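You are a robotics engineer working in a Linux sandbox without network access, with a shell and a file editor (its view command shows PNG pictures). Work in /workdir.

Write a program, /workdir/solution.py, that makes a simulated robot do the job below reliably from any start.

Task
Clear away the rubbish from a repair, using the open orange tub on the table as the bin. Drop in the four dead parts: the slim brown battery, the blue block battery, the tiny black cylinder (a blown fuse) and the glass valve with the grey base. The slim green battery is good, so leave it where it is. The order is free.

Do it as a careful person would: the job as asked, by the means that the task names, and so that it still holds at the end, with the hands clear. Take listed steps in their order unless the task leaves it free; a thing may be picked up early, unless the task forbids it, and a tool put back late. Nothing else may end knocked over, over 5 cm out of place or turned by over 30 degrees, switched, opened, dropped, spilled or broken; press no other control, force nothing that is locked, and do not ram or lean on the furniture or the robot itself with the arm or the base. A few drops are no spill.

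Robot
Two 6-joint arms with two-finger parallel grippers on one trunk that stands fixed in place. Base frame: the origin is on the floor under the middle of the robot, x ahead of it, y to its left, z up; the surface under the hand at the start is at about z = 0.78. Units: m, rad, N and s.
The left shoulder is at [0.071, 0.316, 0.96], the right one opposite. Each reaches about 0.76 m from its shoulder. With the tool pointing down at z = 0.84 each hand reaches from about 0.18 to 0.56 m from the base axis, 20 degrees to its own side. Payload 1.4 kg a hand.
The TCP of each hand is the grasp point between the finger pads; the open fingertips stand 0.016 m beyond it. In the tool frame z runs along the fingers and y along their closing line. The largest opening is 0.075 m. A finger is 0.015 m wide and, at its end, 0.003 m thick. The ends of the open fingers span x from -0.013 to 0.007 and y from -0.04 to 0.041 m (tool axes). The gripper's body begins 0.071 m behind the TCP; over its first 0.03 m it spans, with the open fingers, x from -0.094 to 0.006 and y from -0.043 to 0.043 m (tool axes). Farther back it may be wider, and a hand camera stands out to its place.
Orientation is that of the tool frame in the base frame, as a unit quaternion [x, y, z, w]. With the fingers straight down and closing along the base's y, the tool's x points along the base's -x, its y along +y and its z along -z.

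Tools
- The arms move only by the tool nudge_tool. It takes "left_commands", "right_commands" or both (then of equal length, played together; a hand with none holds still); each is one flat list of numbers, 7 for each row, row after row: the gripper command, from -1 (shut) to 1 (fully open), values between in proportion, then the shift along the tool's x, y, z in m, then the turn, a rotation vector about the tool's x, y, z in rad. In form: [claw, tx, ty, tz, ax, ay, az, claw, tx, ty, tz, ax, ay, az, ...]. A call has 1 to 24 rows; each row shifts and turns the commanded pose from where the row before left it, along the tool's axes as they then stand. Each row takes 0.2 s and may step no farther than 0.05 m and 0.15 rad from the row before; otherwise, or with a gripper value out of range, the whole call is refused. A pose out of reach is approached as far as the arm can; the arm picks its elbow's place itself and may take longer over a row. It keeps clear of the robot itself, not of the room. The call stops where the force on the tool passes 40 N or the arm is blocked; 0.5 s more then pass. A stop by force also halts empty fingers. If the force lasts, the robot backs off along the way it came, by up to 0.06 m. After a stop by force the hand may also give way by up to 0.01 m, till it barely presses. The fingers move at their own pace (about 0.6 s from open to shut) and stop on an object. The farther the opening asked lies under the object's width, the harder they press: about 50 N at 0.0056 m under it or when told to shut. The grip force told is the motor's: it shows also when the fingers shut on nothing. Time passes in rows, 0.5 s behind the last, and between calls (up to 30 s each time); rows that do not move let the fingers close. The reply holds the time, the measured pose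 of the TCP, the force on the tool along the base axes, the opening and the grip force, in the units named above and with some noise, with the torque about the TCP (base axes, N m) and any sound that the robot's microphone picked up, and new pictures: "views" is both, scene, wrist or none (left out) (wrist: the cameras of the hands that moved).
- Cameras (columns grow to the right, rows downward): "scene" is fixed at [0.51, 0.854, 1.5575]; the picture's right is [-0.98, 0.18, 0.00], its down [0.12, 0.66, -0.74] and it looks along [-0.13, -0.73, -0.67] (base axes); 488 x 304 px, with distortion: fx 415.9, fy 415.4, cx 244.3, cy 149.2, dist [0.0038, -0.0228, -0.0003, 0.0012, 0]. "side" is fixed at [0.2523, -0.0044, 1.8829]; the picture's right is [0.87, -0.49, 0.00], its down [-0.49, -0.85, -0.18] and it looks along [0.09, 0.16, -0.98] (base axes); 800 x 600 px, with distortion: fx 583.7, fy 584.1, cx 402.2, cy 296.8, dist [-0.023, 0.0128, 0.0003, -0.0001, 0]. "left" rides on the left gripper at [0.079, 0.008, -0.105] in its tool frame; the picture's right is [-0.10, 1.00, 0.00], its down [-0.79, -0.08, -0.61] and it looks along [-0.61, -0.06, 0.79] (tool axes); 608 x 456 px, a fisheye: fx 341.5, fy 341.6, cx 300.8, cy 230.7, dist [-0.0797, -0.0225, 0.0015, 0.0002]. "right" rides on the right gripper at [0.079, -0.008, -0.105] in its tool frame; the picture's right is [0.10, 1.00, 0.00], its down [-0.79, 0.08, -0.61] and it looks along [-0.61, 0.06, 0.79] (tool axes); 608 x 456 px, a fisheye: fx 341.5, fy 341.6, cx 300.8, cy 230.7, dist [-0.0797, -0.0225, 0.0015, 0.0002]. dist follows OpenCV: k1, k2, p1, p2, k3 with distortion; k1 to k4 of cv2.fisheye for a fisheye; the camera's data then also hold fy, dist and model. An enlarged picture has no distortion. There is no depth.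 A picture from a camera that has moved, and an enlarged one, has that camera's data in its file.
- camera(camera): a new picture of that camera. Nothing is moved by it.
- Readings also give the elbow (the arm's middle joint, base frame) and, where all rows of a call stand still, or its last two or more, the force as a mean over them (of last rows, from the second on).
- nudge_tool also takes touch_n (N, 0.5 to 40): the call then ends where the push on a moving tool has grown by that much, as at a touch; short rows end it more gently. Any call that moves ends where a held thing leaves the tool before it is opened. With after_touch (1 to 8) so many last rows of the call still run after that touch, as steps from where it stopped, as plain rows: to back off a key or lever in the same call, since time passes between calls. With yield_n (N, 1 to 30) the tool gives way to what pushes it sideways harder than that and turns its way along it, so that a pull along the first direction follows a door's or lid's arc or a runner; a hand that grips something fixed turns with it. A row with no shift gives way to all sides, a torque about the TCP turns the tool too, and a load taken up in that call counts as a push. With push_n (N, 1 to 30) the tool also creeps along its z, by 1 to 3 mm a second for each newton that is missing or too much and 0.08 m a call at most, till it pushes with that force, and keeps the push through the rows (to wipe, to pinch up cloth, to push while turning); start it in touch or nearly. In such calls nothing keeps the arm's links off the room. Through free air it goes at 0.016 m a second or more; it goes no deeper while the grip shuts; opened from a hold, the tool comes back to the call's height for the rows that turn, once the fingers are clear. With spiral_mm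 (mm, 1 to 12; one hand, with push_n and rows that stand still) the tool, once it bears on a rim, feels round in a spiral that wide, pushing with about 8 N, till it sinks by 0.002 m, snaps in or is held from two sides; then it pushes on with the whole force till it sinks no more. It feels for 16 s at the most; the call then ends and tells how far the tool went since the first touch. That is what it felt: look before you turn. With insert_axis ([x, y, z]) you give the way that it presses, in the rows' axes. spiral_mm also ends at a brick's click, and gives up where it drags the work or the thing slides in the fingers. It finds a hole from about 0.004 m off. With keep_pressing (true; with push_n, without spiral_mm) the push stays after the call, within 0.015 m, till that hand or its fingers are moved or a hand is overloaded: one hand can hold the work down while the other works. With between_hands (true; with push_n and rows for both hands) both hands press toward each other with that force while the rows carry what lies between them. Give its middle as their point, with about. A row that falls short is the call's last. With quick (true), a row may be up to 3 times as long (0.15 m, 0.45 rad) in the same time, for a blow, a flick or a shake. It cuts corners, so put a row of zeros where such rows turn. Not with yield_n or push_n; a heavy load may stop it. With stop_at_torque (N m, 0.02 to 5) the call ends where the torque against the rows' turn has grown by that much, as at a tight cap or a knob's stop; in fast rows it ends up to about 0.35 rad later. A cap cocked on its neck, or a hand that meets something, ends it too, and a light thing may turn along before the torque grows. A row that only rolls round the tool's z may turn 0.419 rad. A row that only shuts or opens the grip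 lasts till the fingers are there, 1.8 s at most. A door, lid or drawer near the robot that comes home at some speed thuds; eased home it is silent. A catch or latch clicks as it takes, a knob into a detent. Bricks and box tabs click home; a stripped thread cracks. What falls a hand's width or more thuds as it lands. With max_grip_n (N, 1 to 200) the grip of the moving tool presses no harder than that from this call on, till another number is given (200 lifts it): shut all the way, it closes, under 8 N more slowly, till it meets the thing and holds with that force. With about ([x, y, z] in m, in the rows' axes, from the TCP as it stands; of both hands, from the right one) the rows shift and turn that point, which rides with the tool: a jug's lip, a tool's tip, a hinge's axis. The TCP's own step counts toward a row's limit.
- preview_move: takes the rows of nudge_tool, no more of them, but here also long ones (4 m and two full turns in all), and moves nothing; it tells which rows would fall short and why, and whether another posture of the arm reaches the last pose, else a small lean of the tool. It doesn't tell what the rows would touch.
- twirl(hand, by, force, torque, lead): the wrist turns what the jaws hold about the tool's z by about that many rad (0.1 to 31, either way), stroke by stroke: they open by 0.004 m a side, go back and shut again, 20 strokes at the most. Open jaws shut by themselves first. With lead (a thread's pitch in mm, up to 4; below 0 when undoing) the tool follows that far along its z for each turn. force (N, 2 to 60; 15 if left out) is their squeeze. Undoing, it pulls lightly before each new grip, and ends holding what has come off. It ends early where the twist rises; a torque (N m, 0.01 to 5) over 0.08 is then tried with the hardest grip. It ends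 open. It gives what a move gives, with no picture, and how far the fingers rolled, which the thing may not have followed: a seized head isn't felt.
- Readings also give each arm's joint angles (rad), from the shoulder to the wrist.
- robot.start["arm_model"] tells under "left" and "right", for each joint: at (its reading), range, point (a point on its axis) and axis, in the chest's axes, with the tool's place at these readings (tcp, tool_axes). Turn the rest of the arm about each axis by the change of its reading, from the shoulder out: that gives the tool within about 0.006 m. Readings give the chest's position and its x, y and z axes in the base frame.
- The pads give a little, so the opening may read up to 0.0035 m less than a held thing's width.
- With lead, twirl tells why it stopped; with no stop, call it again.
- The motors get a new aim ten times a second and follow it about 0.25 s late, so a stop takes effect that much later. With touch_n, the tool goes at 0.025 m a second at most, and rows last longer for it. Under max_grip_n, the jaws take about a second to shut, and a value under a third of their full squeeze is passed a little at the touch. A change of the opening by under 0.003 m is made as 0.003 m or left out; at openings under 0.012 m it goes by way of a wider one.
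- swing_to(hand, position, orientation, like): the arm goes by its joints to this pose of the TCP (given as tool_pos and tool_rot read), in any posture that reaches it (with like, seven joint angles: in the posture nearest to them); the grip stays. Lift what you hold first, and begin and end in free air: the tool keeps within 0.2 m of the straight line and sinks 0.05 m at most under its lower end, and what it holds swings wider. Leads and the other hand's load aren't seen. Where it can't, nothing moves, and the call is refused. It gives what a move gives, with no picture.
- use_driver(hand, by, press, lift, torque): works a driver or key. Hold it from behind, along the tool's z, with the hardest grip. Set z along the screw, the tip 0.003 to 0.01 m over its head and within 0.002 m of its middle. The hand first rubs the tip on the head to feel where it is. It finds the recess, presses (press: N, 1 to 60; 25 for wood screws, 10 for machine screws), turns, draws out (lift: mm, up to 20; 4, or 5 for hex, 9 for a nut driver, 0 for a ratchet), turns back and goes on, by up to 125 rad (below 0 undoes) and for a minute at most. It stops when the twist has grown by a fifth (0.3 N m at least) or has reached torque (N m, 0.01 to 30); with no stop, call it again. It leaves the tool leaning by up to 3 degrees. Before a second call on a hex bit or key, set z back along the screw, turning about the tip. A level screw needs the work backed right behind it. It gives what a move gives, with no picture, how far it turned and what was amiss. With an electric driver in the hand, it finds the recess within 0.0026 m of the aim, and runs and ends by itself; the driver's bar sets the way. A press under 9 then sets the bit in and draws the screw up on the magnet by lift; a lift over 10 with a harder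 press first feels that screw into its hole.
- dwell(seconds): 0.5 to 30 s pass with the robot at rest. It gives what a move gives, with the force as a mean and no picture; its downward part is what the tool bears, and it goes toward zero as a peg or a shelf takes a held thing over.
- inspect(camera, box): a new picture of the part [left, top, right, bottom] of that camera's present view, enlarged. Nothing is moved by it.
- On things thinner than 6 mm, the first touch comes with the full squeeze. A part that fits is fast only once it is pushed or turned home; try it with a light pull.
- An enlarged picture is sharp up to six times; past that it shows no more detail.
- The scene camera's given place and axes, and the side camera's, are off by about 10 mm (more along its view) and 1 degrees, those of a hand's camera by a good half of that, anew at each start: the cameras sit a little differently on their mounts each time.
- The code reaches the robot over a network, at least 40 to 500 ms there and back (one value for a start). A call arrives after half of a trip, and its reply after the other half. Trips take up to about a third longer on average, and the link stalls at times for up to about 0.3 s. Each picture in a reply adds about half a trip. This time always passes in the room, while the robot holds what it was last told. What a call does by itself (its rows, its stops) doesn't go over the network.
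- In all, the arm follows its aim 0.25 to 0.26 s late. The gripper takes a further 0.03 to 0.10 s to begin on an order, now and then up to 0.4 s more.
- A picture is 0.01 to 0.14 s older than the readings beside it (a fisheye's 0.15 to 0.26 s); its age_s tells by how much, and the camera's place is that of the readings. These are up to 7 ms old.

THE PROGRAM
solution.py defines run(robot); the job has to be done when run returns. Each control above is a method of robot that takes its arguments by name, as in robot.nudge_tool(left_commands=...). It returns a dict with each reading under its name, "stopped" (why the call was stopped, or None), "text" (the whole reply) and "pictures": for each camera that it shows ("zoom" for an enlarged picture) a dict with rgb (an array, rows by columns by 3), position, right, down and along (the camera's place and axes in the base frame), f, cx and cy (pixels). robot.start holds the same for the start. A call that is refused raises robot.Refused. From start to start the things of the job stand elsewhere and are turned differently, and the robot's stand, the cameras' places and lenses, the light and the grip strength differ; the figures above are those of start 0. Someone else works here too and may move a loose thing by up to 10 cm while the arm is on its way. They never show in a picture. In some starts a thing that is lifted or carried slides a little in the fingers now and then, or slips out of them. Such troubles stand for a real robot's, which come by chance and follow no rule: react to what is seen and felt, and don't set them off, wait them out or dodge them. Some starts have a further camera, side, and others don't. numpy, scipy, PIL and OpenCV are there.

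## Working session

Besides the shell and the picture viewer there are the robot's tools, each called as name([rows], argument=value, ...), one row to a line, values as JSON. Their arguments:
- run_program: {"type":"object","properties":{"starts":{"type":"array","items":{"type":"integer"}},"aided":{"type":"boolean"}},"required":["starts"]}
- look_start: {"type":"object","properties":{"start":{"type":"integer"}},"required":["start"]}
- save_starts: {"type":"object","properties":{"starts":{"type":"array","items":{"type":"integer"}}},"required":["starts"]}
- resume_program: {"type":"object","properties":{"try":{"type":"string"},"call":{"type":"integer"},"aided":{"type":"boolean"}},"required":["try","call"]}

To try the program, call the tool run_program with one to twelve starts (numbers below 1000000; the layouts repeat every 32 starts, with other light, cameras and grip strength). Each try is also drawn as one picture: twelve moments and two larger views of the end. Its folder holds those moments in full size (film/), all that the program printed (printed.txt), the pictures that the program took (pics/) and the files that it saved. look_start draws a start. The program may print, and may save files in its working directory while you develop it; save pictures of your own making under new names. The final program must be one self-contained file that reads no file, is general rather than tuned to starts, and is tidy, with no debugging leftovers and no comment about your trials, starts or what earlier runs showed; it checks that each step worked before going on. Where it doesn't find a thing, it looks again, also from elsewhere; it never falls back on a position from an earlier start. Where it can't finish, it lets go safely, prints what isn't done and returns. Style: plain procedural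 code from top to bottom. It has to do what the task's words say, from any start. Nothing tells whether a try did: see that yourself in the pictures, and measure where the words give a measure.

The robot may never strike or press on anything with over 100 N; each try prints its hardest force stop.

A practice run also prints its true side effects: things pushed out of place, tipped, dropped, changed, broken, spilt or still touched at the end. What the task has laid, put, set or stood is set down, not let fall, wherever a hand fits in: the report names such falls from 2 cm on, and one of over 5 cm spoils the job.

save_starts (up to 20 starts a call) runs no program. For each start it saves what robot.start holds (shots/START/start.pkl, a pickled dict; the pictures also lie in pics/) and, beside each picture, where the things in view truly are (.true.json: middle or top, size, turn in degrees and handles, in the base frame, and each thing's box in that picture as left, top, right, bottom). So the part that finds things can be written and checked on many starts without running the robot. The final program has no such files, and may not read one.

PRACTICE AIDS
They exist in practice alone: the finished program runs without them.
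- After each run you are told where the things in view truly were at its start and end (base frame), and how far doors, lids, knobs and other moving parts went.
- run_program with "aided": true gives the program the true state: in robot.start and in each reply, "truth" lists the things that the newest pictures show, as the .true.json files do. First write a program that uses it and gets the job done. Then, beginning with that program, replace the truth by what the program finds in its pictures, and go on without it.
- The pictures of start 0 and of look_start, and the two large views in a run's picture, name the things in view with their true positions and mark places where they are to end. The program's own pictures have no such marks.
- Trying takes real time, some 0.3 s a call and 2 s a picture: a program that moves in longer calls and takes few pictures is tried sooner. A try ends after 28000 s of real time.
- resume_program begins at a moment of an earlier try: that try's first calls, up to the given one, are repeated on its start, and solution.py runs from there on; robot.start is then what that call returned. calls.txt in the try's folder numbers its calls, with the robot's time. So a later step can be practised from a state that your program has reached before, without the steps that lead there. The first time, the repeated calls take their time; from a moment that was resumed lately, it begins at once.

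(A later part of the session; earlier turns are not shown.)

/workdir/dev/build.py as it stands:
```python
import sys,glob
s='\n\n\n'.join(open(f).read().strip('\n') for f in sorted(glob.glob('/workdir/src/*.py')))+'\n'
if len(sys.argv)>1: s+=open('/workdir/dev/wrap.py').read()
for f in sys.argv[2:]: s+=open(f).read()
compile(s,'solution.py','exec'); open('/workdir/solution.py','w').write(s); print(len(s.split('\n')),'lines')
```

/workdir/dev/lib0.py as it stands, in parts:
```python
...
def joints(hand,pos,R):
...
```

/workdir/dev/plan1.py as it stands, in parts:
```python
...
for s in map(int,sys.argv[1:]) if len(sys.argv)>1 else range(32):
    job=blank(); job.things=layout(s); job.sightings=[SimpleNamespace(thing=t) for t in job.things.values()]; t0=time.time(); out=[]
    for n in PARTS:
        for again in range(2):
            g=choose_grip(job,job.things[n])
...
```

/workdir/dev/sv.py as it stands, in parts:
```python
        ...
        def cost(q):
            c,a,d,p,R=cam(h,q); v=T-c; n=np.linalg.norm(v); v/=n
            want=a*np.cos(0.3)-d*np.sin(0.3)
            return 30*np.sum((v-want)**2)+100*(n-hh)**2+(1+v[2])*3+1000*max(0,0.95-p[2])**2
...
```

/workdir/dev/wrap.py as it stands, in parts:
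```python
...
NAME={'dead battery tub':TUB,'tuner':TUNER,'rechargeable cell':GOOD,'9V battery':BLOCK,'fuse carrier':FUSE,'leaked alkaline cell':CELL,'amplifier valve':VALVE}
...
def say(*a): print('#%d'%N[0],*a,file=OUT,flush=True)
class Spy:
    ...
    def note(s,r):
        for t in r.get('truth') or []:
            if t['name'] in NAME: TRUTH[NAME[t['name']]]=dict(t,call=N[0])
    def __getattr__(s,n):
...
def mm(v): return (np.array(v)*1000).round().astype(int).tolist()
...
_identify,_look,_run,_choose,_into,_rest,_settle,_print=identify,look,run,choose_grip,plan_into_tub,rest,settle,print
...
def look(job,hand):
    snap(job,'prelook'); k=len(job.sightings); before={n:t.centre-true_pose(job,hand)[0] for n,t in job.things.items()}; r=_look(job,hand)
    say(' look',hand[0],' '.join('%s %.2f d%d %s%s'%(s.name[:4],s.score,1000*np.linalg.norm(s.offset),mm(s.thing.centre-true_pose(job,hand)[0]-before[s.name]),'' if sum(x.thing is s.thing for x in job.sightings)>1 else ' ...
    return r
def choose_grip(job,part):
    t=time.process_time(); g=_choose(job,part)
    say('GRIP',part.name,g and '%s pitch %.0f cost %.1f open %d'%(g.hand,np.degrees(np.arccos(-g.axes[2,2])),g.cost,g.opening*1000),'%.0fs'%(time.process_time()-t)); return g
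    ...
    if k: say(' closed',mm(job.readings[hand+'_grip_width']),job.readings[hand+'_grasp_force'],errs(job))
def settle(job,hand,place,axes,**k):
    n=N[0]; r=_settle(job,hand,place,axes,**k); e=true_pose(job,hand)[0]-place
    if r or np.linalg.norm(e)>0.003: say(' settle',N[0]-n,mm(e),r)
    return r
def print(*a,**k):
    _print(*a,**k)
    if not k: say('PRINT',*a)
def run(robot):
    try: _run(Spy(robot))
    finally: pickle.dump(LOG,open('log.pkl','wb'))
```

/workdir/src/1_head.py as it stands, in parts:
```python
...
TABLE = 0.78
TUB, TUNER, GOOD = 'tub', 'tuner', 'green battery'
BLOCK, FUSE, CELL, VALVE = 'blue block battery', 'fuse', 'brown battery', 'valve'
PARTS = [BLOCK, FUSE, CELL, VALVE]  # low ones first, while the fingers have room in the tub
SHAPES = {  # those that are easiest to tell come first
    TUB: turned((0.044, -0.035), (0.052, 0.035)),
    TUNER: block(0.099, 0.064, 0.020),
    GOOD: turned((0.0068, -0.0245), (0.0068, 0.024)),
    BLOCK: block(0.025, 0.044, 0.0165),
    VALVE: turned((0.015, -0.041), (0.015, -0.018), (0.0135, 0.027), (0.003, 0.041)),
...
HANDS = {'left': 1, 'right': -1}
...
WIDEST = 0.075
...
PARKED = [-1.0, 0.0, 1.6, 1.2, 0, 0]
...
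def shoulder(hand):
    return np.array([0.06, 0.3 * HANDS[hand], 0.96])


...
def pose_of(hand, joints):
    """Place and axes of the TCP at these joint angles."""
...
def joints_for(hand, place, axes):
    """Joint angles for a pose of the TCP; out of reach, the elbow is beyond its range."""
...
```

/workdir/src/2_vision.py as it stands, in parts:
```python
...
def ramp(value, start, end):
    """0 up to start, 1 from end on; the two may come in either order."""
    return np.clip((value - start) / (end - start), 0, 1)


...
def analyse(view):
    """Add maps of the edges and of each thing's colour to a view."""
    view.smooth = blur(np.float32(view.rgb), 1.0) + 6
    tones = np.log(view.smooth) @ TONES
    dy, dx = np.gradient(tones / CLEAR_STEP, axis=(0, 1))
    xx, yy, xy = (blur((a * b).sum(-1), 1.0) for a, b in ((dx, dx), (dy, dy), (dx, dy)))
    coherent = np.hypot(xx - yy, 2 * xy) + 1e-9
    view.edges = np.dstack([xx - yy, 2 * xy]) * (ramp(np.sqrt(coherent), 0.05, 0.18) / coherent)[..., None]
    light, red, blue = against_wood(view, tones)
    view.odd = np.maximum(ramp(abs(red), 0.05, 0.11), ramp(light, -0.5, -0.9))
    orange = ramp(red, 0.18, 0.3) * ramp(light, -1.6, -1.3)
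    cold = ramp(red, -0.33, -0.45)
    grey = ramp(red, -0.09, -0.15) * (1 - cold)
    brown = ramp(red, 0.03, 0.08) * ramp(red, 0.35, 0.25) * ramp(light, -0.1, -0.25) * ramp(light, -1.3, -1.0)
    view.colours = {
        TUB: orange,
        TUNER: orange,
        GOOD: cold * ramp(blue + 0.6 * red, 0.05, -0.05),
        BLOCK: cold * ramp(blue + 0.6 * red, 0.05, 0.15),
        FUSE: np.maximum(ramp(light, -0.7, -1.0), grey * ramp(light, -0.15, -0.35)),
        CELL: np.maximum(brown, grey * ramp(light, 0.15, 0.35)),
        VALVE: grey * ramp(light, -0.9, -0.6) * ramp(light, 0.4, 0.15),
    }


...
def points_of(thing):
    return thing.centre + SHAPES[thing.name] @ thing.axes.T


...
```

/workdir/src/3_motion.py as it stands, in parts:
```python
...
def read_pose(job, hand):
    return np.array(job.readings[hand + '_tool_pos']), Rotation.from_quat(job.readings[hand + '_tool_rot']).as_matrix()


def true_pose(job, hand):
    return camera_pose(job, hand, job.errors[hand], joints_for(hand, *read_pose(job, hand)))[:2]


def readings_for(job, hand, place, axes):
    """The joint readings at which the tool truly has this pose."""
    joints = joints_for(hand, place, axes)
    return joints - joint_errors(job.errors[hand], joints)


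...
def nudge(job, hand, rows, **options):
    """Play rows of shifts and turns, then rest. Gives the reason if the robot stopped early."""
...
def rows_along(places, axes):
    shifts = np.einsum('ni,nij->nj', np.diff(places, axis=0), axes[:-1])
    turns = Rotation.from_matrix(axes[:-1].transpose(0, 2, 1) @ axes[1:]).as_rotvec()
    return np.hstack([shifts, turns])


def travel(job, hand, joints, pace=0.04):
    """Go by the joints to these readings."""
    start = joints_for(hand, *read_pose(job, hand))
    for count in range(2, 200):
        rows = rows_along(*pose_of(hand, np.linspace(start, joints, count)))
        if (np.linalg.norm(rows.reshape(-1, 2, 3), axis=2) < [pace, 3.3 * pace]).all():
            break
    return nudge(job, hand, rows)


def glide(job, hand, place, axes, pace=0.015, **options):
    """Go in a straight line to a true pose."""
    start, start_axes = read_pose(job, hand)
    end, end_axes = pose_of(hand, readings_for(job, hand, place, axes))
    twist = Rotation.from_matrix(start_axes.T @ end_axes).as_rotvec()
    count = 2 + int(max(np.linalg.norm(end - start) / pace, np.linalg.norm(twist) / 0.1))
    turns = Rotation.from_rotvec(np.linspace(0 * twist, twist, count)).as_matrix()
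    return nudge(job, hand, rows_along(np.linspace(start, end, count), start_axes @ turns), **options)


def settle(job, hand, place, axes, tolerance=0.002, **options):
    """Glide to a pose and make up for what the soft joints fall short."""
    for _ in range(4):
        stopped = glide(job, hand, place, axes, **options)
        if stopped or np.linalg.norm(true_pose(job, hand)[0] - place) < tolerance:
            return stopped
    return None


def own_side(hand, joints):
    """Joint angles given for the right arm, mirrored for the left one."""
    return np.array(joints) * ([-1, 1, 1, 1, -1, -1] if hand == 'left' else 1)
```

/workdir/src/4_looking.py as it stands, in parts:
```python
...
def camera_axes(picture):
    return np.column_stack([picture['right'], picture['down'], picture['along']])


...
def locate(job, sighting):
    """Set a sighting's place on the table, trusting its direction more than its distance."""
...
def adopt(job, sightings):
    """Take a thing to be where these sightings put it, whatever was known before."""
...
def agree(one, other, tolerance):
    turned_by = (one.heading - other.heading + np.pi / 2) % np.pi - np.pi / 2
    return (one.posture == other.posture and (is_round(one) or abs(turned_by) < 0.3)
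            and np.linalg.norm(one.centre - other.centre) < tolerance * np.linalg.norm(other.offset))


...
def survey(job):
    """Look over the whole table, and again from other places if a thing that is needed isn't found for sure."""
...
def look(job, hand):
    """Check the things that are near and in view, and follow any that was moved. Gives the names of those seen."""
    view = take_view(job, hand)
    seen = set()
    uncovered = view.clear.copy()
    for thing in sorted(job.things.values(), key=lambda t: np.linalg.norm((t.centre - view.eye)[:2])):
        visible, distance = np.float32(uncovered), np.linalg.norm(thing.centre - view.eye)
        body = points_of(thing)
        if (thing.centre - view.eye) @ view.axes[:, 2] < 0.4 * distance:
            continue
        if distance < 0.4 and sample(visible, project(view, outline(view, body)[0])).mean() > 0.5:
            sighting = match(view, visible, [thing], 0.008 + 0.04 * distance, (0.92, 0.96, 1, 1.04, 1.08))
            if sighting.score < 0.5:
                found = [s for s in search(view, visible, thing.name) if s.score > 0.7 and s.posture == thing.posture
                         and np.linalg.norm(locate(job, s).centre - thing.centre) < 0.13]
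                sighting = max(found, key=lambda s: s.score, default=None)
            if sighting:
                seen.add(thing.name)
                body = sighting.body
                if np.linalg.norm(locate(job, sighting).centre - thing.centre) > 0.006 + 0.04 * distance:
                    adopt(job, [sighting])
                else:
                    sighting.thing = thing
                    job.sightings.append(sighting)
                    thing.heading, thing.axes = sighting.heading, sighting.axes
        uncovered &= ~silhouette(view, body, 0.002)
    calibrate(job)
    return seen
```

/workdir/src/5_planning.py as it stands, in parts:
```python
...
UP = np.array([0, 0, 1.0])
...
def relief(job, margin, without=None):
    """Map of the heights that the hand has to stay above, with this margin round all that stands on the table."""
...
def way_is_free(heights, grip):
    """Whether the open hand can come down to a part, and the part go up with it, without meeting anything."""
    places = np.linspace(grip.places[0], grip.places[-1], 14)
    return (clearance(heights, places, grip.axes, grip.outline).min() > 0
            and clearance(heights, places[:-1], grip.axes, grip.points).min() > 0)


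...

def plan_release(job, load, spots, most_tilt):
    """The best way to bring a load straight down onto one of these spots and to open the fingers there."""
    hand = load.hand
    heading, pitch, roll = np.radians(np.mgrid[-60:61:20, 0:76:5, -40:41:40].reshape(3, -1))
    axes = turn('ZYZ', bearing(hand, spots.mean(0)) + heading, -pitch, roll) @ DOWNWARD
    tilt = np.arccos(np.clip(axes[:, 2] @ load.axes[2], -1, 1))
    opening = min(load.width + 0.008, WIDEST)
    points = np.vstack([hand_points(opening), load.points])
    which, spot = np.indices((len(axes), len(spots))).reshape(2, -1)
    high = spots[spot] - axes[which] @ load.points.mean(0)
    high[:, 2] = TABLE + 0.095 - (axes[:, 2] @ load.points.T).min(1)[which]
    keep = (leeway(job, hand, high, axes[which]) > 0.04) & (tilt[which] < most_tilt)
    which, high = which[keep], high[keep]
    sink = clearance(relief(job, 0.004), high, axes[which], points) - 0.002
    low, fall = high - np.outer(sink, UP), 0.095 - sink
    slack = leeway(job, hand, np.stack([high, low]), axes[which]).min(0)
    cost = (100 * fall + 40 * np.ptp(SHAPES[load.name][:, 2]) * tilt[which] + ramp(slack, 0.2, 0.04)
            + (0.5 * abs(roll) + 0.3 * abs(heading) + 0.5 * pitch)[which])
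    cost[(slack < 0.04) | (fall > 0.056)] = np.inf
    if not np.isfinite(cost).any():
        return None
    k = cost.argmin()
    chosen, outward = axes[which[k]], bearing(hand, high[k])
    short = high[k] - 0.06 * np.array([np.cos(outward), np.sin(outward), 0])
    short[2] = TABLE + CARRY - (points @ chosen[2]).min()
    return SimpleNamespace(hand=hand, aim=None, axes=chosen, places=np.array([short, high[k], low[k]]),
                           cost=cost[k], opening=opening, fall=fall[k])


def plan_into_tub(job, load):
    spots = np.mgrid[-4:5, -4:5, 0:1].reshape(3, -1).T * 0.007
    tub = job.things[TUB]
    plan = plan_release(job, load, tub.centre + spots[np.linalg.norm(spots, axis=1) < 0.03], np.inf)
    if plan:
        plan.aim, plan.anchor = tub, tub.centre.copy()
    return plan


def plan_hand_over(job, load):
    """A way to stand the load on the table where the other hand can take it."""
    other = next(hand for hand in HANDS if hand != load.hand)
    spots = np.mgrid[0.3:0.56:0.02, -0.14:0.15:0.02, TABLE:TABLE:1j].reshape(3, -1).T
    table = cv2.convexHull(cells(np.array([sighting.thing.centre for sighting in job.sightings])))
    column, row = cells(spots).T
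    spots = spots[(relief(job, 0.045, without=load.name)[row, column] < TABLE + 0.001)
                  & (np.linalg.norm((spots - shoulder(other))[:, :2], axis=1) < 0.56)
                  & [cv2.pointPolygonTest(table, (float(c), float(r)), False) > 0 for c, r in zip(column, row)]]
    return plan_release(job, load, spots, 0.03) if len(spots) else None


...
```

View /workdir/dev/v.png

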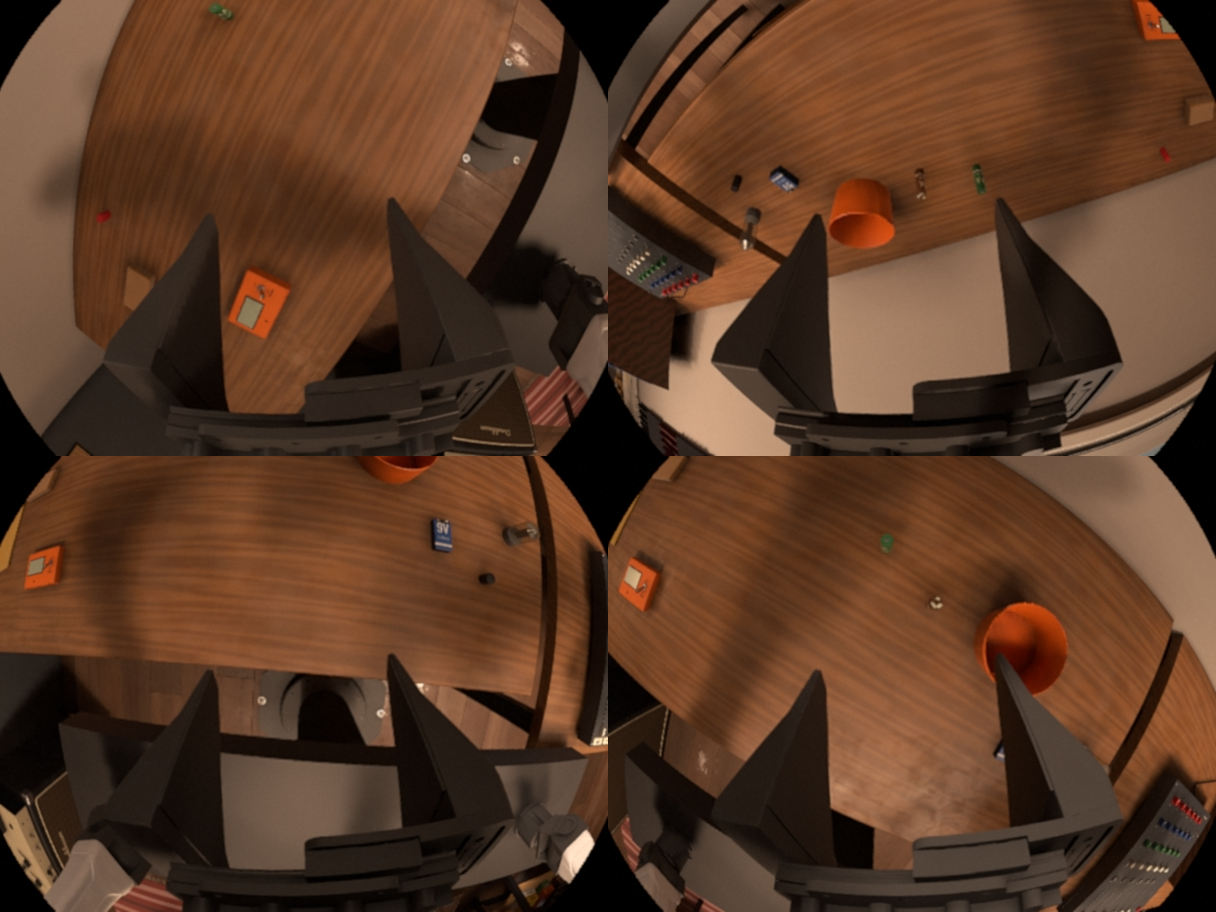

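```bash
cd /workdir
cat > dev/ed.py <<'EOF'
def sub(f,a,b):
    f='/workdir/'+f; s=open(f).read(); assert s.count(a)==1,(f,s.count(a),a); open(f,'w').write(s.replace(a,b))
EOF
python3 - <<'EOF'
import sys; sys.path.insert(0,'dev')
from ed import sub
sub('src/2_vision.py',"FUSE: np.maximum(ramp(light, -0.7, -1.0), grey","FUSE: np.maximum(ramp(light, -0.7, -1.0) * ramp(red, 0.25, 0.1), grey")
sub('src/4_looking.py',"""                if np.linalg.norm(locate(job, sighting).centre - thing.centre) > 0.006 + 0.04 * distance:
                    adopt(job, [sighting])
                else:
                    sighting.thing = thing
                    job.sightings.append(sighting)
                    thing.heading, thing.axes = sighting.heading, sighting.axes
""","""                if agree(thing, locate(job, sighting), 0.04):
                    sighting.thing = thing
                    job.sightings.append(sighting)
                    thing.heading, thing.axes = sighting.heading, sighting.axes
                else:
                    adopt(job, [sighting])
""")
sub('src/3_motion.py','''def settle(job, hand, place, axes, tolerance=0.002, **options):
    """Glide to a pose and make up for what the soft joints fall short."""
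    for _ in range(4):
        stopped = glide(job, hand, place, axes, **options)
        if stopped or np.linalg.norm(true_pose(job, hand)[0] - place) < tolerance:
            return stopped
    return None
''','''def settle(job, hand, place, axes):
    """Glide to a pose in free air and make up for what the soft joints fall short. True unless stopped."""
    for _ in range(4):
        if glide(job, hand, place, axes):
            return False
        if np.linalg.norm(true_pose(job, hand)[0] - place) < 0.002:
            break
    return True


def creep(job, hand, place, axes):
    """Go down to a pose in short steps, till the hand is there or meets something. True if it got there."""
    start = true_pose(job, hand)[0]
    length = np.linalg.norm(place - start)
    direction = (place - start) / length
    made, stalls = 0.0, 0
    while length - made > 0.0015 and stalls < 3:
        stopped = glide(job, hand, start + min(made + 0.007, length) * direction, axes)
        before, made = made, max(made, (true_pose(job, hand)[0] - start) @ direction)
        stalls = stalls + 1 if made - before < 0.0015 else 0
        if stopped or job.readings[hand + '_wrist_force'][2] > 8:
            break
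    return length - made < 0.005
''')
sub('src/3_motion.py',"def glide(job, hand, place, axes, pace=0.015, **options):","def glide(job, hand, place, axes, pace=0.015):")
sub('src/3_motion.py',"start_axes @ turns), **options)","start_axes @ turns))")
sub('src/5_planning.py','''def plan_release(job, load, spots, most_tilt):''','''def plan_release(job, load, spots, most_tilt, reserved=None):''')
sub('src/5_planning.py','''    cost[(slack < 0.04) | (fall > 0.056)] = np.inf
''','''    if reserved is not None:
        gaps = (high[:, None] + load.points @ axes[which].transpose(0, 2, 1) - reserved)[..., :2]
        cost += 2.5 * ramp(np.linalg.norm(gaps, axis=2).min(1), 0.024, 0.006)
    cost[(slack < 0.04) | (fall > 0.062)] = np.inf
''')
sub('src/5_planning.py','''    spots = np.mgrid[-4:5, -4:5, 0:1].reshape(3, -1).T * 0.007
    tub = job.things[TUB]
    plan = plan_release(job, load, tub.centre + spots[np.linalg.norm(spots, axis=1) < 0.03], np.inf)
''','''    """The near side of the tub is kept free for the valve, which is too tall to stand on other parts."""
    spots = np.mgrid[-4:5, -4:5, 0:1].reshape(3, -1).T * 0.007
    tub = job.things[TUB]
    reserved = None if VALVE in job.done + [load.name] else tub.centre - [0.024, 0, 0]
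    plan = plan_release(job, load, tub.centre + spots[np.linalg.norm(spots, axis=1) < 0.03], np.inf, reserved)
''')
sub('src/5_planning.py','''    """A way to stand the load on the table where the other hand can take it."""
    other = next(hand for hand in HANDS if hand != load.hand)
''','''    """A way to stand the load on the table where the other hand can take it, if that one is nearer to the tub."""
    other = min(HANDS, key=lambda hand: np.linalg.norm(job.things[TUB].centre - shoulder(hand)))
''')
sub('src/5_planning.py',"if len(spots) else None","if len(spots) and other != load.hand else None")
sub('dev/wrap.py',"if t['name'] in NAME: TRUTH","if t['name'] in NAME and not (t['name']=='fuse carrier' and t['centre'][1]>0.5 and t['centre'][0]>0.6): TRUTH")
sub('dev/wrap.py','''def settle(job,hand,place,axes,**k):
    n=N[0]; r=_settle(job,hand,place,axes,**k); e=true_pose(job,hand)[0]-place
    if r or np.linalg.norm(e)>0.003: say(' settle',N[0]-n,mm(e),r)
    return r''','''def settle(job,hand,place,axes,**k):
    n=N[0]; r=_settle(job,hand,place,axes,**k); e=true_pose(job,hand)[0]-place
    if not r or np.linalg.norm(e)>0.004: say(' settle',N[0]-n,mm(e),r)
    return r
_creep=creep
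def creep(job,hand,place,axes):
    n=N[0]; r=_creep(job,hand,place,axes); say(' creep',N[0]-n,mm(true_pose(job,hand)[0]-place),r,job.readings[hand+'_wrist_force']); return r''')
sub('dev/wrap.py',"    try: _run(Spy(robot))\n    finally: pickle","    t0=time.time()\n    try: _run(Spy(robot))\n    finally: say('real %.0f cpu %.0f'%(time.time()-t0,time.process_time())); pickle")
EOF
cat > src/6_acting.py <<'EOF'
# ---------------------------------------------------------------- handling

SQUEEZE = {BLOCK: 25, FUSE: 20, CELL: 20, VALVE: 15}
TRIES = 10


def rest(job, hand, seconds, **options):
    nudge(job, hand, np.zeros((round(seconds / 0.2), 6)), **options)


def pass_above(job, hand, joints):
    """Rise well over the table, swing round and come down to these joint readings."""
    now = joints_for(hand, *read_pose(job, hand))
    if abs(now - joints).max() > 0.1:
        for station in ([now[0], *PARKED[1:]], [joints[0], *PARKED[1:]], joints):
            travel(job, hand, station)


def park(job, hand):
    pass_above(job, hand, own_side(hand, PARKED))


def load_points(job):
    place, axes = true_pose(job, job.load.hand)
    return place + job.load.points @ axes.T


def note_landing(job):
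    """The load has left the fingers. If that was over the tub, it now lies in there."""
    points = load_points(job) - job.things[TUB].centre
    if np.linalg.norm(points.mean(0)[:2]) < 0.04:
        job.done.append(job.load.name)
        job.rubbish.append(points - (points[:, 2].min() - SHAPES[TUB][:, 2].min() - 0.004) * UP)
    job.load = None


def holding(job):
    """Whether the load is still between the fingers."""
    if job.load:
        rest(job, job.load.hand, 0.6)
        if job.readings[job.load.hand + '_grip_width'] < 0.006:
            print(f'The {job.load.name} slipped out of the fingers.')
            note_landing(job)
    return job.load is not None


def approach(job, plan, stage):
    """Go to one of a plan's places and correct by what is seen there. Gives 'there', 'unseen', 'moved' or 'stopped'."""
    for attempt in range(3):
        move = creep if stage == 2 and attempt == 0 else settle
        if not move(job, plan.hand, plan.places[stage], plan.axes):
            return 'stopped'
        seen = look(job, plan.hand)
        if plan.aim:
            if plan.aim.name not in seen:
                return 'unseen'
            if job.things[plan.aim.name] is not plan.aim:
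                return 'moved'
            plan.places, plan.anchor = plan.places + plan.aim.centre - plan.anchor, plan.aim.centre.copy()
        if np.linalg.norm(true_pose(job, plan.hand)[0] - plan.places[stage]) < 0.004:
            break
    return 'there'


def come_to_part(job, grip):
    """Bring the open fingers round a part. It has to be seen in its place from just above."""
    for stage in range(3):
        outcome = approach(job, grip, stage)
        if outcome in ('moved', 'stopped') or (outcome == 'unseen' and stage == 1):
            return outcome
        if stage < 2 and not way_is_free(relief(job, 0.001, without=grip.name), grip):
            return 'moved'
    return 'there'


def take(job, grip):
    """Grip a part and lift it. Gives 'held', or what came between."""
    hand = grip.hand
    job.openings[hand] = grip.opening
    pass_above(job, hand, readings_for(job, hand, grip.places[0], grip.axes))
    outcome = come_to_part(job, grip)
    if outcome == 'there':
        job.openings[hand] = 0
        rest(job, hand, 2.0, max_grip_n=SQUEEZE[grip.name])
        if abs(job.readings[hand + '_grip_width'] - grip.width) < 0.006:
            place, axes = true_pose(job, hand)
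            grip.points = (points_of(job.things.pop(grip.name)) - place) @ axes
            grip.points[:, 1] -= grip.points[:, 1].mean()
            job.load = grip
        else:
            outcome, job.openings[hand] = 'missed', grip.opening
            rest(job, hand, 0.8)
    glide(job, hand, grip.places[0], grip.axes, pace=0.01)
    if job.load:
        outcome = 'held' if holding(job) else 'slipped'
    return outcome


def let_go(job, opening):
    hand = job.load.hand
    note_landing(job)
    job.openings[hand] = opening
    rest(job, hand, 1.2)


def deliver(job, plan):
    """Bring the load down as planned and let it go. Gives 'delivered', or what came between."""
    hand = plan.hand
    if travel(job, hand, readings_for(job, hand, plan.places[0], plan.axes), pace=0.02):
        return 'stopped'
    for stage in range(2):
        outcome = approach(job, plan, stage)
        if outcome in ('moved', 'stopped') or (outcome == 'unseen' and stage == 1):
            glide(job, hand, plan.places[0], plan.axes)
            return outcome
    short, high, low = plan.places
    creep(job, hand, low, plan.axes)
    points = load_points(job)
    outcome = 'stopped'
    if holding(job) and points[:, 2].min() < TABLE + plan.fall + 0.012:
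        let_go(job, plan.opening)
        outcome = 'delivered'
    elif job.load and plan.aim:
        points[:, 2] = points[:, 2].min()
        job.rubbish.append(points - plan.aim.centre)
    glide(job, hand, high, plan.axes, pace=0.01)
    glide(job, hand, short, plan.axes)
    return outcome


def put_back(job):
    """Stand the load where it was taken."""
    load = job.load
    hand, (hover, near, place) = load.hand, load.places
    if not travel(job, hand, readings_for(job, hand, hover, load.axes), pace=0.02) and settle(job, hand, near, load.axes):
        creep(job, hand, place, load.axes)
    let_go(job, load.opening)
    glide(job, hand, hover, load.axes, pace=0.01)


def clear_away(job, name):
    """One try at bringing a part into the tub. False if the table has to be looked over again."""
    for _ in range(3):
        grip = choose_grip(job, job.things[name])
        if not grip:
            print(f'No way was found to take the {name}.')
            return True
        for hand in HANDS:
            if hand != grip.hand:
                park(job, hand)
        outcome = take(job, grip)
        print(f'Taking the {name} with the {grip.hand} hand: {outcome}.')
        if outcome != 'moved':
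            break
    if outcome != 'held':
        if outcome != 'slipped':
            job.failures.append((name, grip.axes))
        return False
    for _ in range(5):
        plan = plan_into_tub(job, grip) or plan_hand_over(job, grip)
        if not plan or outcome == 'unseen':
            break
        outcome = deliver(job, plan)
        print(f'Bringing the {name} to {"the tub" if plan.aim else "the other hand"}: {outcome}.')
        if not holding(job):
            return outcome == 'delivered' and name in job.done
    put_back(job)
    job.failures.append((name, grip.axes))
    return False


def run(robot):
    job = SimpleNamespace(
        robot=robot, readings=robot.start, mounts={}, openings={hand: WIDEST for hand in HANDS},
        errors={hand: np.zeros(15) for hand in HANDS}, fingertips={hand: [] for hand in HANDS},
        sightings=[], things={}, load=None, rubbish=[], done=[], failures=[])
    for hand in HANDS:
        place, axes = read_pose(job, hand)
        picture = robot.start['pictures'][hand]
        job.mounts[hand] = ((picture['position'] - place) @ axes, axes.T @ camera_axes(picture))
    for hand in HANDS:
        place, axes = read_pose(job, hand)
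        glide(job, hand, place + 0.06 * UP, axes, pace=0.03)
        travel(job, hand, own_side(hand, PARKED))

    for tries_left in reversed(range(TRIES + 1)):
        survey(job)
        on_table = [name for name in PARTS if name in job.things]
        job.done = [name for name in job.done if name not in on_table]
        if not on_table or TUB not in job.things or not tries_left:
            break
        for name in sorted(on_table, key=lambda name: sum(failed == name for failed, _ in job.failures) // 2):
            if not clear_away(job, name):
                break
        for hand in HANDS:
            park(job, hand)

    for name in PARTS:
        if name in job.done:
            print(f'The {name} is in the tub.')
        elif name in job.things:
            print(f'Not done: the {name} is still on the table.')
        else:
            print(f'Not done: the {name} was not put into the tub, and is not to be seen on the table.')
EOF
export OMP_NUM_THREADS=1; (python3 dev/plan1.py 0 2 5 7 9 14 > /tmp/o1 2>&1 & python3 dev/plan1.py 20 22 25 27 31 13 > /tmp/o2 2>&1; wait); cat /tmp/o1 /tmp/o2; python3 dev/build.py dev
```

```text
0 blue l g5 c1.2 r20/16 f6 z116 | fuse l g30 c0.9 r15/21 f14 z120 | brow l g15 c0.6 r15/0 f5 z120 | valv l g20 c1.3 r20/0 f31 z120 25s
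2 blue r g10 c1.1 r30/23 f20 z114 | fuse r g30 c0.9 r50/20 f24 z120 | brow r g45 c1.2 r35/27 f13 z113 | valv l g45 c1.8 r50/5 f13 z120 22s
5 blue l g5 c1.1 r30/26 f13 z112 | fuse l g15 c0.7 r25/16 f24 z118 | brow l g30 c0.9 r30/0 f31 z120 | valv l g60 c2.0 r55/5 f14 z120 18s
7 blue l g20 c2.2 r75/55 f53 z113 | fuse r g50 c1.3 r65/15 f38 z120 | brow r g55 c1.3 r55/0 f31 z120 | valv r g50 c1.9 r50/0 f9 z120 5s
9 blue l g0 c1.6 r50/50 f25 z100 | fuse r g45 c1.2 r55/10 f36 z120 | brow l g40 c1.0 r50/10 f20 z120 | valv r g50 c1.9 r50/0 f9 z119 12s
14 blue r g5 c1.6 r20/24 f5 z112 | fuse r g15 c0.8 r0/15 f21 z120 | brow r g10 c0.6 r10/0 f3 z120 | valv r g10 c1.3 r10/0 f2 z120 22s
20 blue l g35 c2.4 r55/20 f31 z117 | fuse l g50 c1.3 r55/5 f33 z120 | brow l g55 c1.3 r55/0 f28 z120 | valv r g55 c2.0 r55/0 f33 z120 4s
22 blue l g0 c1.4 r50/50 f25 z96 | fuse l g35 c1.0 r50/15 f40 z118 | brow l g50 c1.2 r50/0 f31 z120 | valv l g55 c2.0 r55/0 f10 z120 9s
25 blue r g10 c1.2 r40/33 f27 z107 | fuse r g45 c1.6 r50/5 f31 z84 | brow r g45 c1.1 r45/0 f29 z120 | valv r g40 c1.7 r40/0 f6 z120 14s
27 blue l g15 c1.1 r60/45 f31 z106 | fuse l g30 c0.9 r55/25 f39 z120 | brow l g55 c1.3 r55/0 f33 z120 | valv r g65 c2.1 r65/0 f17 z120 9s
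31 blue r g10 c1.1 r25/18 f11 z120 | fuse r g25 c0.8 r25/0 f32 z120 | brow l g40 c1.1 r45/5 f6 z120 | valv r g30 c1.5 r25/5 f10 z120 29s
13 blue l g5 c1.3 r55/50 f28 z100 | fuse r g40 c1.1 r55/15 f35 z120 | brow l g55 c1.3 r60/5 f24 z120 | valv r g50 c1.9 r50/0 f9 z120 12s
1119 lines
```

```bash
cd /workdir && python3 - <<'EOF'
import sys; sys.path.insert(0,'dev')
from ed import sub
sub('src/3_motion.py','''    """Go by the joints to these readings."""
    start = joints_for(hand, *read_pose(job, hand))
    for count in range(2, 200):
        rows = rows_along(*pose_of(hand, np.linspace(start, joints, count)))
''','''    """Go by the joints to these readings; a hand with a load is kept from dipping on the way."""
    start = joints_for(hand, *read_pose(job, hand))
    for count in range(2, 200):
        places, axes = pose_of(hand, np.linspace(start, joints, count))
        if job.load:
            lowest = places[:, 2] + (axes[:, 2] @ np.vstack([job.load.outline, job.load.points]).T).min(1)
            places[:, 2] += np.maximum(np.linspace(lowest[0], lowest[-1], count) - lowest, 0)
        rows = rows_along(places, axes)
''')
EOF
python3 dev/build.py dev
```

```text
1123 lines
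```

run_program(starts=[2,7,14,21], aided=true)

```text
start 2: the program ran to its end; ended at 379 s after 277 calls; force stops 0; side effects: none; picture: runs/010_start2/film.png
truly, at the start (base frame, m): leaked alkaline cell middle [0.56, 0.109, 0.805], turned 135.0 degrees; dead battery tub middle [0.567, 0.0, 0.815], turned 106.0 degrees; fuse carrier middle [0.408, -0.149, 0.793], turned -136.0 degrees; amplifier valve middle [0.492, -0.203, 0.822], turned -42.0 degrees; 9V battery middle [0.455, -0.075, 0.788], turned -86.0 degrees; mixer mic low knob middle [0.419, -0.485, 0.849], turned to 135.0 degrees (shut 0.0, open 270.0); mixer mic pan knob middle [0.367, -0.485, 0.849], turned to 135.0 degrees (shut 0.0, open 270.0); mixer mic mute button middle [0.32, -0.479, 0.843], slid to -0.0 (shut 0.0, open 0.002); mixer mic high knob middle [0.471, -0.485, 0.849], turned to 135.0 degrees (shut 0.0, open 270.0); mixer mic gain knob middle [0.523, -0.485, 0.849], turned to 135.0 degrees (shut 0.0, open 270.0); tuner power switch middle [0.399, 0.516, 0.812], turned to -24.0 degrees (shut -24.0, open 24.0); mixer synth low knob middle [0.419, -0.537, 0.849], turned to 135.0 degrees (shut 0.0, open 270.0); mixer synth pan knob middle [0.367, -0.537, 0.849], turned to 135.0 degrees (shut 0.0, open 270.0); rechargeable cell middle [0.595, 0.19, 0.805], turned 180.0 degrees; mixer synth mute button middle [0.32, -0.531, 0.843], slid to -0.0 (shut 0.0, open 0.002); mixer synth high knob middle [0.471, -0.537, 0.849], turned to 135.0 degrees (shut 0.0, open 270.0)
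truly, at the end (base frame, m): leaked alkaline cell middle [0.539, -0.007, 0.791], turned -167.0 degrees; dead battery tub middle [0.566, 0.0, 0.815], turned 106.0 degrees; fuse carrier middle [0.564, 0.03, 0.797], turned -129.0 degrees; amplifier valve middle [0.546, 0.019, 0.839], turned -39.0 degrees; 9V battery middle [0.576, -0.003, 0.792], turned -20.0 degrees; mixer synth fader middle [0.21, -0.537, 0.847], slid to 0.0 (shut 0.0, open 0.075); mixer drums fader middle [0.21, -0.589, 0.847], slid to 0.0 (shut 0.0, open 0.075); mixer mic fader middle [0.21, -0.485, 0.847], slid to 0.0 (shut 0.0, open 0.075); mixer tone fader middle [0.21, -0.641, 0.847], slid to 0.0 (shut 0.0, open 0.075); mixer drums mute button middle [0.32, -0.583, 0.843], slid to -0.0 (shut 0.0, open 0.002); mixer synth mute button middle [0.32, -0.531, 0.843], slid to -0.0 (shut 0.0, open 0.002); mixer tone mute button middle [0.32, -0.635, 0.843], slid to -0.0 (shut 0.0, open 0.002); mixer mic mute button middle [0.32, -0.479, 0.843], slid to -0.0 (shut 0.0, open 0.002); mixer vinyl fader middle [0.21, -0.693, 0.847], slid to 0.0 (shut 0.0, open 0.075); mixer synth pan knob middle [0.367, -0.537, 0.849], turned to 135.0 degrees (shut 0.0, open 270.0); mixer drums pan knob middle [0.367, -0.589, 0.849], turned to 135.0 degrees (shut 0.0, open 270.0)
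truly, parts that move: mixer mic low knob turns from 0 (shut) to 270 (open) degrees: 135 at the start, 135 to 135 on the way, 135 at the end; mixer mic pan knob turns from 0 (shut) to 270 (open) degrees: 135 at the start, 135 to 135 on the way, 135 at the end; mixer mic mute button slides from 0 (shut) to 2 (open) mm: -0 at the start, -0 to -0 on the way, -0 at the end; mixer mic high knob turns from 0 (shut) to 270 (open) degrees: 135 at the start, 135 to 135 on the way, 135 at the end; mixer mic gain knob turns from 0 (shut) to 270 (open) degrees: 135 at the start, 135 to 135 on the way, 135 at the end; tuner power switch turns from -24 (shut) to 24 (open) degrees: -24 at the start, -24 to -24 on the way, -24 at the end; mixer synth low knob turns from 0 (shut) to 270 (open) degrees: 135 at the start, 135 to 135 on the way, 135 at the end; mixer synth pan knob turns from 0 (shut) to 270 (open) degrees: 135 at the start, 135 to 135 on the way, 135 at the end
Taking the blue block battery with the right hand: held.
Bringing the blue block battery to the tub: delivered.
Taking the fuse with the right hand: held.
Bringing the fuse to the tub: delivered.
Taking the brown battery with the left hand: held.
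Bringing the brown battery to the tub: delivered.
Taking the valve with the right hand: held.
Bringing the valve to the tub: delivered.
The blue block battery is in the tub.
The fuse is in the tub.
The brown battery is in the tub.
The valve is in the tub.

start 7: the program ran to its end; ended at 1727 s after 1187 calls; force stops 0; side effects: none; picture: runs/010_start7/film.png
truly, at the start (base frame, m): leaked alkaline cell middle [0.499, 0.117, 0.805], turned -65.0 degrees; dead battery tub middle [0.701, -0.081, 0.815], turned -116.0 degrees; fuse carrier middle [0.594, -0.013, 0.793], turned 53.0 degrees; amplifier valve middle [0.585, -0.216, 0.822], turned 40.0 degrees; 9V battery middle [0.555, 0.108, 0.788], turned 63.0 degrees; tuner power switch middle [0.499, 0.466, 0.812], turned to -24.0 degrees (shut -24.0, open 24.0); mixer mic mute button middle [0.42, -0.529, 0.843], slid to -0.0 (shut 0.0, open 0.002); tuner middle [0.5, 0.5, 0.79], turned -90.0 degrees; mixer mic pan knob middle [0.467, -0.535, 0.849], turned to 135.0 degrees (shut 0.0, open 270.0); mixer mic fader middle [0.31, -0.535, 0.847], slid to 0.0 (shut 0.0, open 0.075); mixer mic low knob middle [0.519, -0.535, 0.849], turned to 135.0 degrees (shut 0.0, open 270.0); mixer synth mute button middle [0.42, -0.581, 0.843], slid to -0.0 (shut 0.0, open 0.002); mixer mic high knob middle [0.571, -0.535, 0.849], turned to 135.0 degrees (shut 0.0, open 270.0); mixer synth pan knob middle [0.467, -0.587, 0.849], turned to 135.0 degrees (shut 0.0, open 270.0); mixer synth fader middle [0.31, -0.587, 0.847], slid to 0.0 (shut 0.0, open 0.075); mixer synth low knob middle [0.519, -0.587, 0.849], turned to 135.0 degrees (shut 0.0, open 270.0)
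truly, at the end (base frame, m): leaked alkaline cell middle [0.706, -0.084, 0.791], turned -136.0 degrees; dead battery tub middle [0.725, -0.066, 0.815], turned -125.0 degrees; fuse carrier middle [0.735, -0.038, 0.797], turned 134.0 degrees; amplifier valve middle [0.582, -0.216, 0.822], turned 41.0 degrees; 9V battery middle [0.733, -0.078, 0.792], turned -150.0 degrees; mixer mic fader middle [0.31, -0.535, 0.847], slid to 0.0 (shut 0.0, open 0.075); mixer synth fader middle [0.31, -0.587, 0.847], slid to 0.0 (shut 0.0, open 0.075); mixer drums fader middle [0.31, -0.639, 0.847], slid to 0.0 (shut 0.0, open 0.075); mixer tone fader middle [0.31, -0.691, 0.847], slid to 0.0 (shut 0.0, open 0.075); mixer mic mute button middle [0.42, -0.529, 0.843], slid to -0.0 (shut 0.0, open 0.002); mixer synth mute button middle [0.42, -0.581, 0.843], slid to -0.0 (shut 0.0, open 0.002); mixer vinyl fader middle [0.31, -0.743, 0.847], slid to 0.0 (shut 0.0, open 0.075); mixer drums mute button middle [0.42, -0.633, 0.843], slid to -0.0 (shut 0.0, open 0.002); mixer tone mute button middle [0.42, -0.685, 0.843], slid to -0.0 (shut 0.0, open 0.002); mixer mic pan knob middle [0.467, -0.535, 0.849], turned to 135.0 degrees (shut 0.0, open 270.0); mixer synth pan knob middle [0.467, -0.587, 0.849], turned to 135.0 degrees (shut 0.0, open 270.0)
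truly, parts that move: tuner power switch turns from -24 (shut) to 24 (open) degrees: -24 at the start, -24 to -24 on the way, -24 at the end; mixer mic mute button slides from 0 (shut) to 2 (open) mm: -0 at the start, -0 to -0 on the way, -0 at the end; mixer mic pan knob turns from 0 (shut) to 270 (open) degrees: 135 at the start, 135 to 135 on the way, 135 at the end; mixer mic fader slides from 0 (shut) to 75 (open) mm: 0 at the start, 0 to 0 on the way, 0 at the end; mixer mic low knob turns from 0 (shut) to 270 (open) degrees: 135 at the start, 135 to 135 on the way, 135 at the end; mixer synth mute button slides from 0 (shut) to 2 (open) mm: -0 at the start, -0 to -0 on the way, -0 at the end; mixer mic high knob turns from 0 (shut) to 270 (open) degrees: 135 at the start, 135 to 135 on the way, 135 at the end; mixer synth pan knob turns from 0 (shut) to 270 (open) degrees: 135 at the start, 135 to 135 on the way, 135 at the end
Taking the blue block battery with the left hand: held.
Bringing the blue block battery to the tub: delivered.
Taking the fuse with the right hand: held.
Bringing the fuse to the tub: delivered.
Taking the brown battery with the right hand: held.
Bringing the brown battery to the tub: delivered.
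Taking the valve with the right hand: moved.
Taking the valve with the right hand: moved.
Taking the valve with the right hand: held.
Bringing the valve to the tub: unseen.
Taking the valve with the right hand: held.
Bringing the valve to the tub: unseen.
Taking the valve with the right hand: held.
Bringing the valve to the tub: unseen.
Taking the valve with the right hand: moved.
Taking the valve with the right hand: held.
Bringing the valve to the tub: unseen.
Taking the valve with the right hand: moved.
Taking the valve with the right hand: held.
Bringing the valve to the tub: unseen.
Taking the valve with the right hand: held.
Bringing the valve to the tub: unseen.
Taking the valve with the right hand: moved.
Taking the valve with the right hand: moved.
Taking the valve with the right hand: moved.
Taking the valve with the right hand: held.
Bringing the valve to the tub: unseen.
Taking the valve with the right hand: moved.
Taking the valve with the right hand: held.
Bringing the valve to the tub: unseen.
Taking the valve with the right hand: moved.
Taking the valve with the right hand: held.
Bringing the valve to the tub: unseen.
The blue block battery is in the tub.
The fuse is in the tub.
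The brown battery is in the tub.
Not done: the valve is still on the table.

start 14: the program ran to its end; ended at 398 s after 258 calls; force stops 0; side effects: none; picture: runs/010_start14/film.png
truly, at the start (base frame, m): leaked alkaline cell middle [0.375, -0.109, 0.805], turned 52.0 degrees; dead battery tub middle [0.404, -0.281, 0.815], turned 139.0 degrees; fuse carrier middle [0.284, -0.252, 0.793], turned 80.0 degrees; amplifier valve middle [0.225, -0.389, 0.822], turned -24.0 degrees; 9V battery middle [0.25, -0.196, 0.788], turned 53.0 degrees; rechargeable cell middle [0.564, -0.2, 0.805], turned 135.0 degrees; tuner power switch middle [0.647, 0.083, 0.812], turned to -24.0 degrees (shut -24.0, open 24.0); tuner middle [0.672, 0.106, 0.79], turned -135.0 degrees
truly, at the end (base frame, m): leaked alkaline cell middle [0.368, -0.284, 0.81], turned 44.0 degrees; dead battery tub middle [0.405, -0.282, 0.815], turned 140.0 degrees; fuse carrier middle [0.395, -0.249, 0.797], turned -31.0 degrees; amplifier valve middle [0.416, -0.272, 0.82], turned 54.0 degrees; 9V battery middle [0.424, -0.285, 0.792], turned 163.0 degrees; mixer mic gain knob middle [0.027, -0.713, 0.849], turned to 135.0 degrees (shut 0.0, open 270.0); mixer mic high knob middle [-0.01, -0.676, 0.849], turned to 135.0 degrees (shut 0.0, open 270.0); mixer mic low knob middle [-0.047, -0.639, 0.849], turned to 135.0 degrees (shut 0.0, open 270.0); mixer mic pan knob middle [-0.083, -0.602, 0.849], turned to 135.0 degrees (shut 0.0, open 270.0); mixer synth gain knob middle [-0.01, -0.75, 0.849], turned to 135.0 degrees (shut 0.0, open 270.0); mixer synth high knob middle [-0.047, -0.713, 0.849], turned to 135.0 degrees (shut 0.0, open 270.0); mixer synth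 low knob middle [-0.083, -0.676, 0.849], turned to 135.0 degrees (shut 0.0, open 270.0); mixer mic mute button middle [-0.112, -0.565, 0.843], slid to -0.0 (shut 0.0, open 0.002); mixer synth pan knob middle [-0.12, -0.639, 0.849], turned to 135.0 degrees (shut 0.0, open 270.0); valve amplifier power switch middle [0.381, 0.791, 0.743], turned to -24.0 degrees (shut -24.0, open 24.0); mixer drums gain knob middle [-0.047, -0.786, 0.849], turned to 135.0 degrees (shut 0.0, open 270.0)
truly, parts that move: tuner power switch turns from -24 (shut) to 24 (open) degrees: -24 at the start, -24 to -24 on the way, -24 at the end; mixer mic gain knob turns from 0 (shut) to 270 (open) degrees: 135 at the start, 135 to 135 on the way, 135 at the end; mixer mic high knob turns from 0 (shut) to 270 (open) degrees: 135 at the start, 135 to 135 on the way, 135 at the end; mixer mic low knob turns from 0 (shut) to 270 (open) degrees: 135 at the start, 135 to 135 on the way, 135 at the end; mixer synth gain knob turns from 0 (shut) to 270 (open) degrees: 135 at the start, 135 to 135 on the way, 135 at the end; mixer mic pan knob turns from 0 (shut) to 270 (open) degrees: 135 at the start, 135 to 135 on the way, 135 at the end; mixer synth high knob turns from 0 (shut) to 270 (open) degrees: 135 at the start, 135 to 135 on the way, 135 at the end; mixer synth low knob turns from 0 (shut) to 270 (open) degrees: 135 at the start, 135 to 135 on the way, 135 at the end
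Taking the blue block battery with the right hand: held.
Bringing the blue block battery to the tub: delivered.
Taking the fuse with the right hand: held.
Bringing the fuse to the tub: delivered.
Taking the brown battery with the right hand: held.
Bringing the brown battery to the tub: delivered.
Taking the valve with the right hand: held.
Bringing the valve to the tub: delivered.
The blue block battery is in the tub.
The fuse is in the tub.
The brown battery is in the tub.
The valve is in the tub.

start 21: the program ran to its end; ended at 420 s after 287 calls; force stops 0; side effects: none; picture: runs/010_start21/film.png
truly, at the start (base frame, m): leaked alkaline cell middle [0.443, 0.394, 0.805], turned -48.0 degrees; dead battery tub middle [0.55, 0.154, 0.815], turned 12.0 degrees; fuse carrier middle [0.328, 0.133, 0.793], turned 164.0 degrees; amplifier valve middle [0.572, 0.0, 0.822], turned 175.0 degrees; 9V battery middle [0.287, 0.125, 0.788], turned 173.0 degrees; mixer mic low knob middle [0.419, -0.485, 0.849], turned to 135.0 degrees (shut 0.0, open 270.0); mixer mic pan knob middle [0.367, -0.485, 0.849], turned to 135.0 degrees (shut 0.0, open 270.0); tuner middle [0.4, 0.55, 0.79], turned -90.0 degrees; tuner power switch middle [0.399, 0.516, 0.812], turned to -24.0 degrees (shut -24.0, open 24.0); mixer mic mute button middle [0.32, -0.479, 0.843], slid to -0.0 (shut 0.0, open 0.002); mixer mic high knob middle [0.471, -0.485, 0.849], turned to 135.0 degrees (shut 0.0, open 270.0); mixer mic gain knob middle [0.523, -0.485, 0.849], turned to 135.0 degrees (shut 0.0, open 270.0); mixer synth low knob middle [0.419, -0.537, 0.849], turned to 135.0 degrees (shut 0.0, open 270.0); mixer synth pan knob middle [0.367, -0.537, 0.849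], turned to 135.0 degrees (shut 0.0, open 270.0); mixer synth mute button middle [0.32, -0.531, 0.843], slid to -0.0 (shut 0.0, open 0.002); mixer synth high knob middle [0.471, -0.537, 0.849], turned to 135.0 degrees (shut 0.0, open 270.0)
truly, at the end (base frame, m): leaked alkaline cell middle [0.531, 0.177, 0.791], turned -54.0 degrees; dead battery tub middle [0.547, 0.155, 0.815], turned 12.0 degrees; fuse carrier middle [0.56, 0.124, 0.797], turned 165.0 degrees; amplifier valve middle [0.54, 0.161, 0.811], turned -32.0 degrees; 9V battery middle [0.567, 0.161, 0.792], turned -162.0 degrees; mixer synth fader middle [0.21, -0.537, 0.847], slid to 0.0 (shut 0.0, open 0.075); mixer mic fader middle [0.21, -0.485, 0.847], slid to 0.0 (shut 0.0, open 0.075); mixer drums fader middle [0.21, -0.589, 0.847], slid to 0.0 (shut 0.0, open 0.075); mixer synth mute button middle [0.32, -0.531, 0.843], slid to -0.0 (shut 0.0, open 0.002); mixer drums mute button middle [0.32, -0.583, 0.843], slid to -0.0 (shut 0.0, open 0.002); mixer tone fader middle [0.21, -0.641, 0.847], slid to 0.0 (shut 0.0, open 0.075); mixer mic mute button middle [0.32, -0.479, 0.843], slid to -0.0 (shut 0.0, open 0.002); mixer synth pan knob middle [0.367, -0.537, 0.849], turned to 135.0 degrees (shut 0.0, open 270.0); mixer tone mute button middle [0.32, -0.635, 0.843], slid to -0.0 (shut 0.0, open 0.002); mixer mic pan knob middle [0.367, -0.485, 0.849], turned to 135.0 degrees (shut 0.0, open 270.0); mixer drums pan knob middle [0.367, -0.589, 0.849], turned to 135.0 degrees (shut 0.0, open 270.0)
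truly, parts that move: mixer mic low knob turns from 0 (shut) to 270 (open) degrees: 135 at the start, 135 to 135 on the way, 135 at the end; mixer mic pan knob turns from 0 (shut) to 270 (open) degrees: 135 at the start, 135 to 135 on the way, 135 at the end; tuner power switch turns from -24 (shut) to 24 (open) degrees: -24 at the start, -24 to -24 on the way, -24 at the end; mixer mic mute button slides from 0 (shut) to 2 (open) mm: -0 at the start, -0 to -0 on the way, -0 at the end; mixer mic high knob turns from 0 (shut) to 270 (open) degrees: 135 at the start, 135 to 135 on the way, 135 at the end; mixer mic gain knob turns from 0 (shut) to 270 (open) degrees: 135 at the start, 135 to 135 on the way, 135 at the end; mixer synth low knob turns from 0 (shut) to 270 (open) degrees: 135 at the start, 135 to 135 on the way, 135 at the end; mixer synth pan knob turns from 0 (shut) to 270 (open) degrees: 135 at the start, 135 to 135 on the way, 135 at the end
Taking the blue block battery with the left hand: held.
Bringing the blue block battery to the tub: delivered.
Taking the fuse with the left hand: held.
Bringing the fuse to the tub: delivered.
Taking the brown battery with the left hand: held.
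Bringing the brown battery to the tub: stopped.
Bringing the brown battery to the tub: delivered.
Taking the valve with the left hand: held.
Bringing the valve to the tub: delivered.
The blue block battery is in the tub.
The fuse is in the tub.
The brown battery is in the tub.
The valve is in the tub.
```

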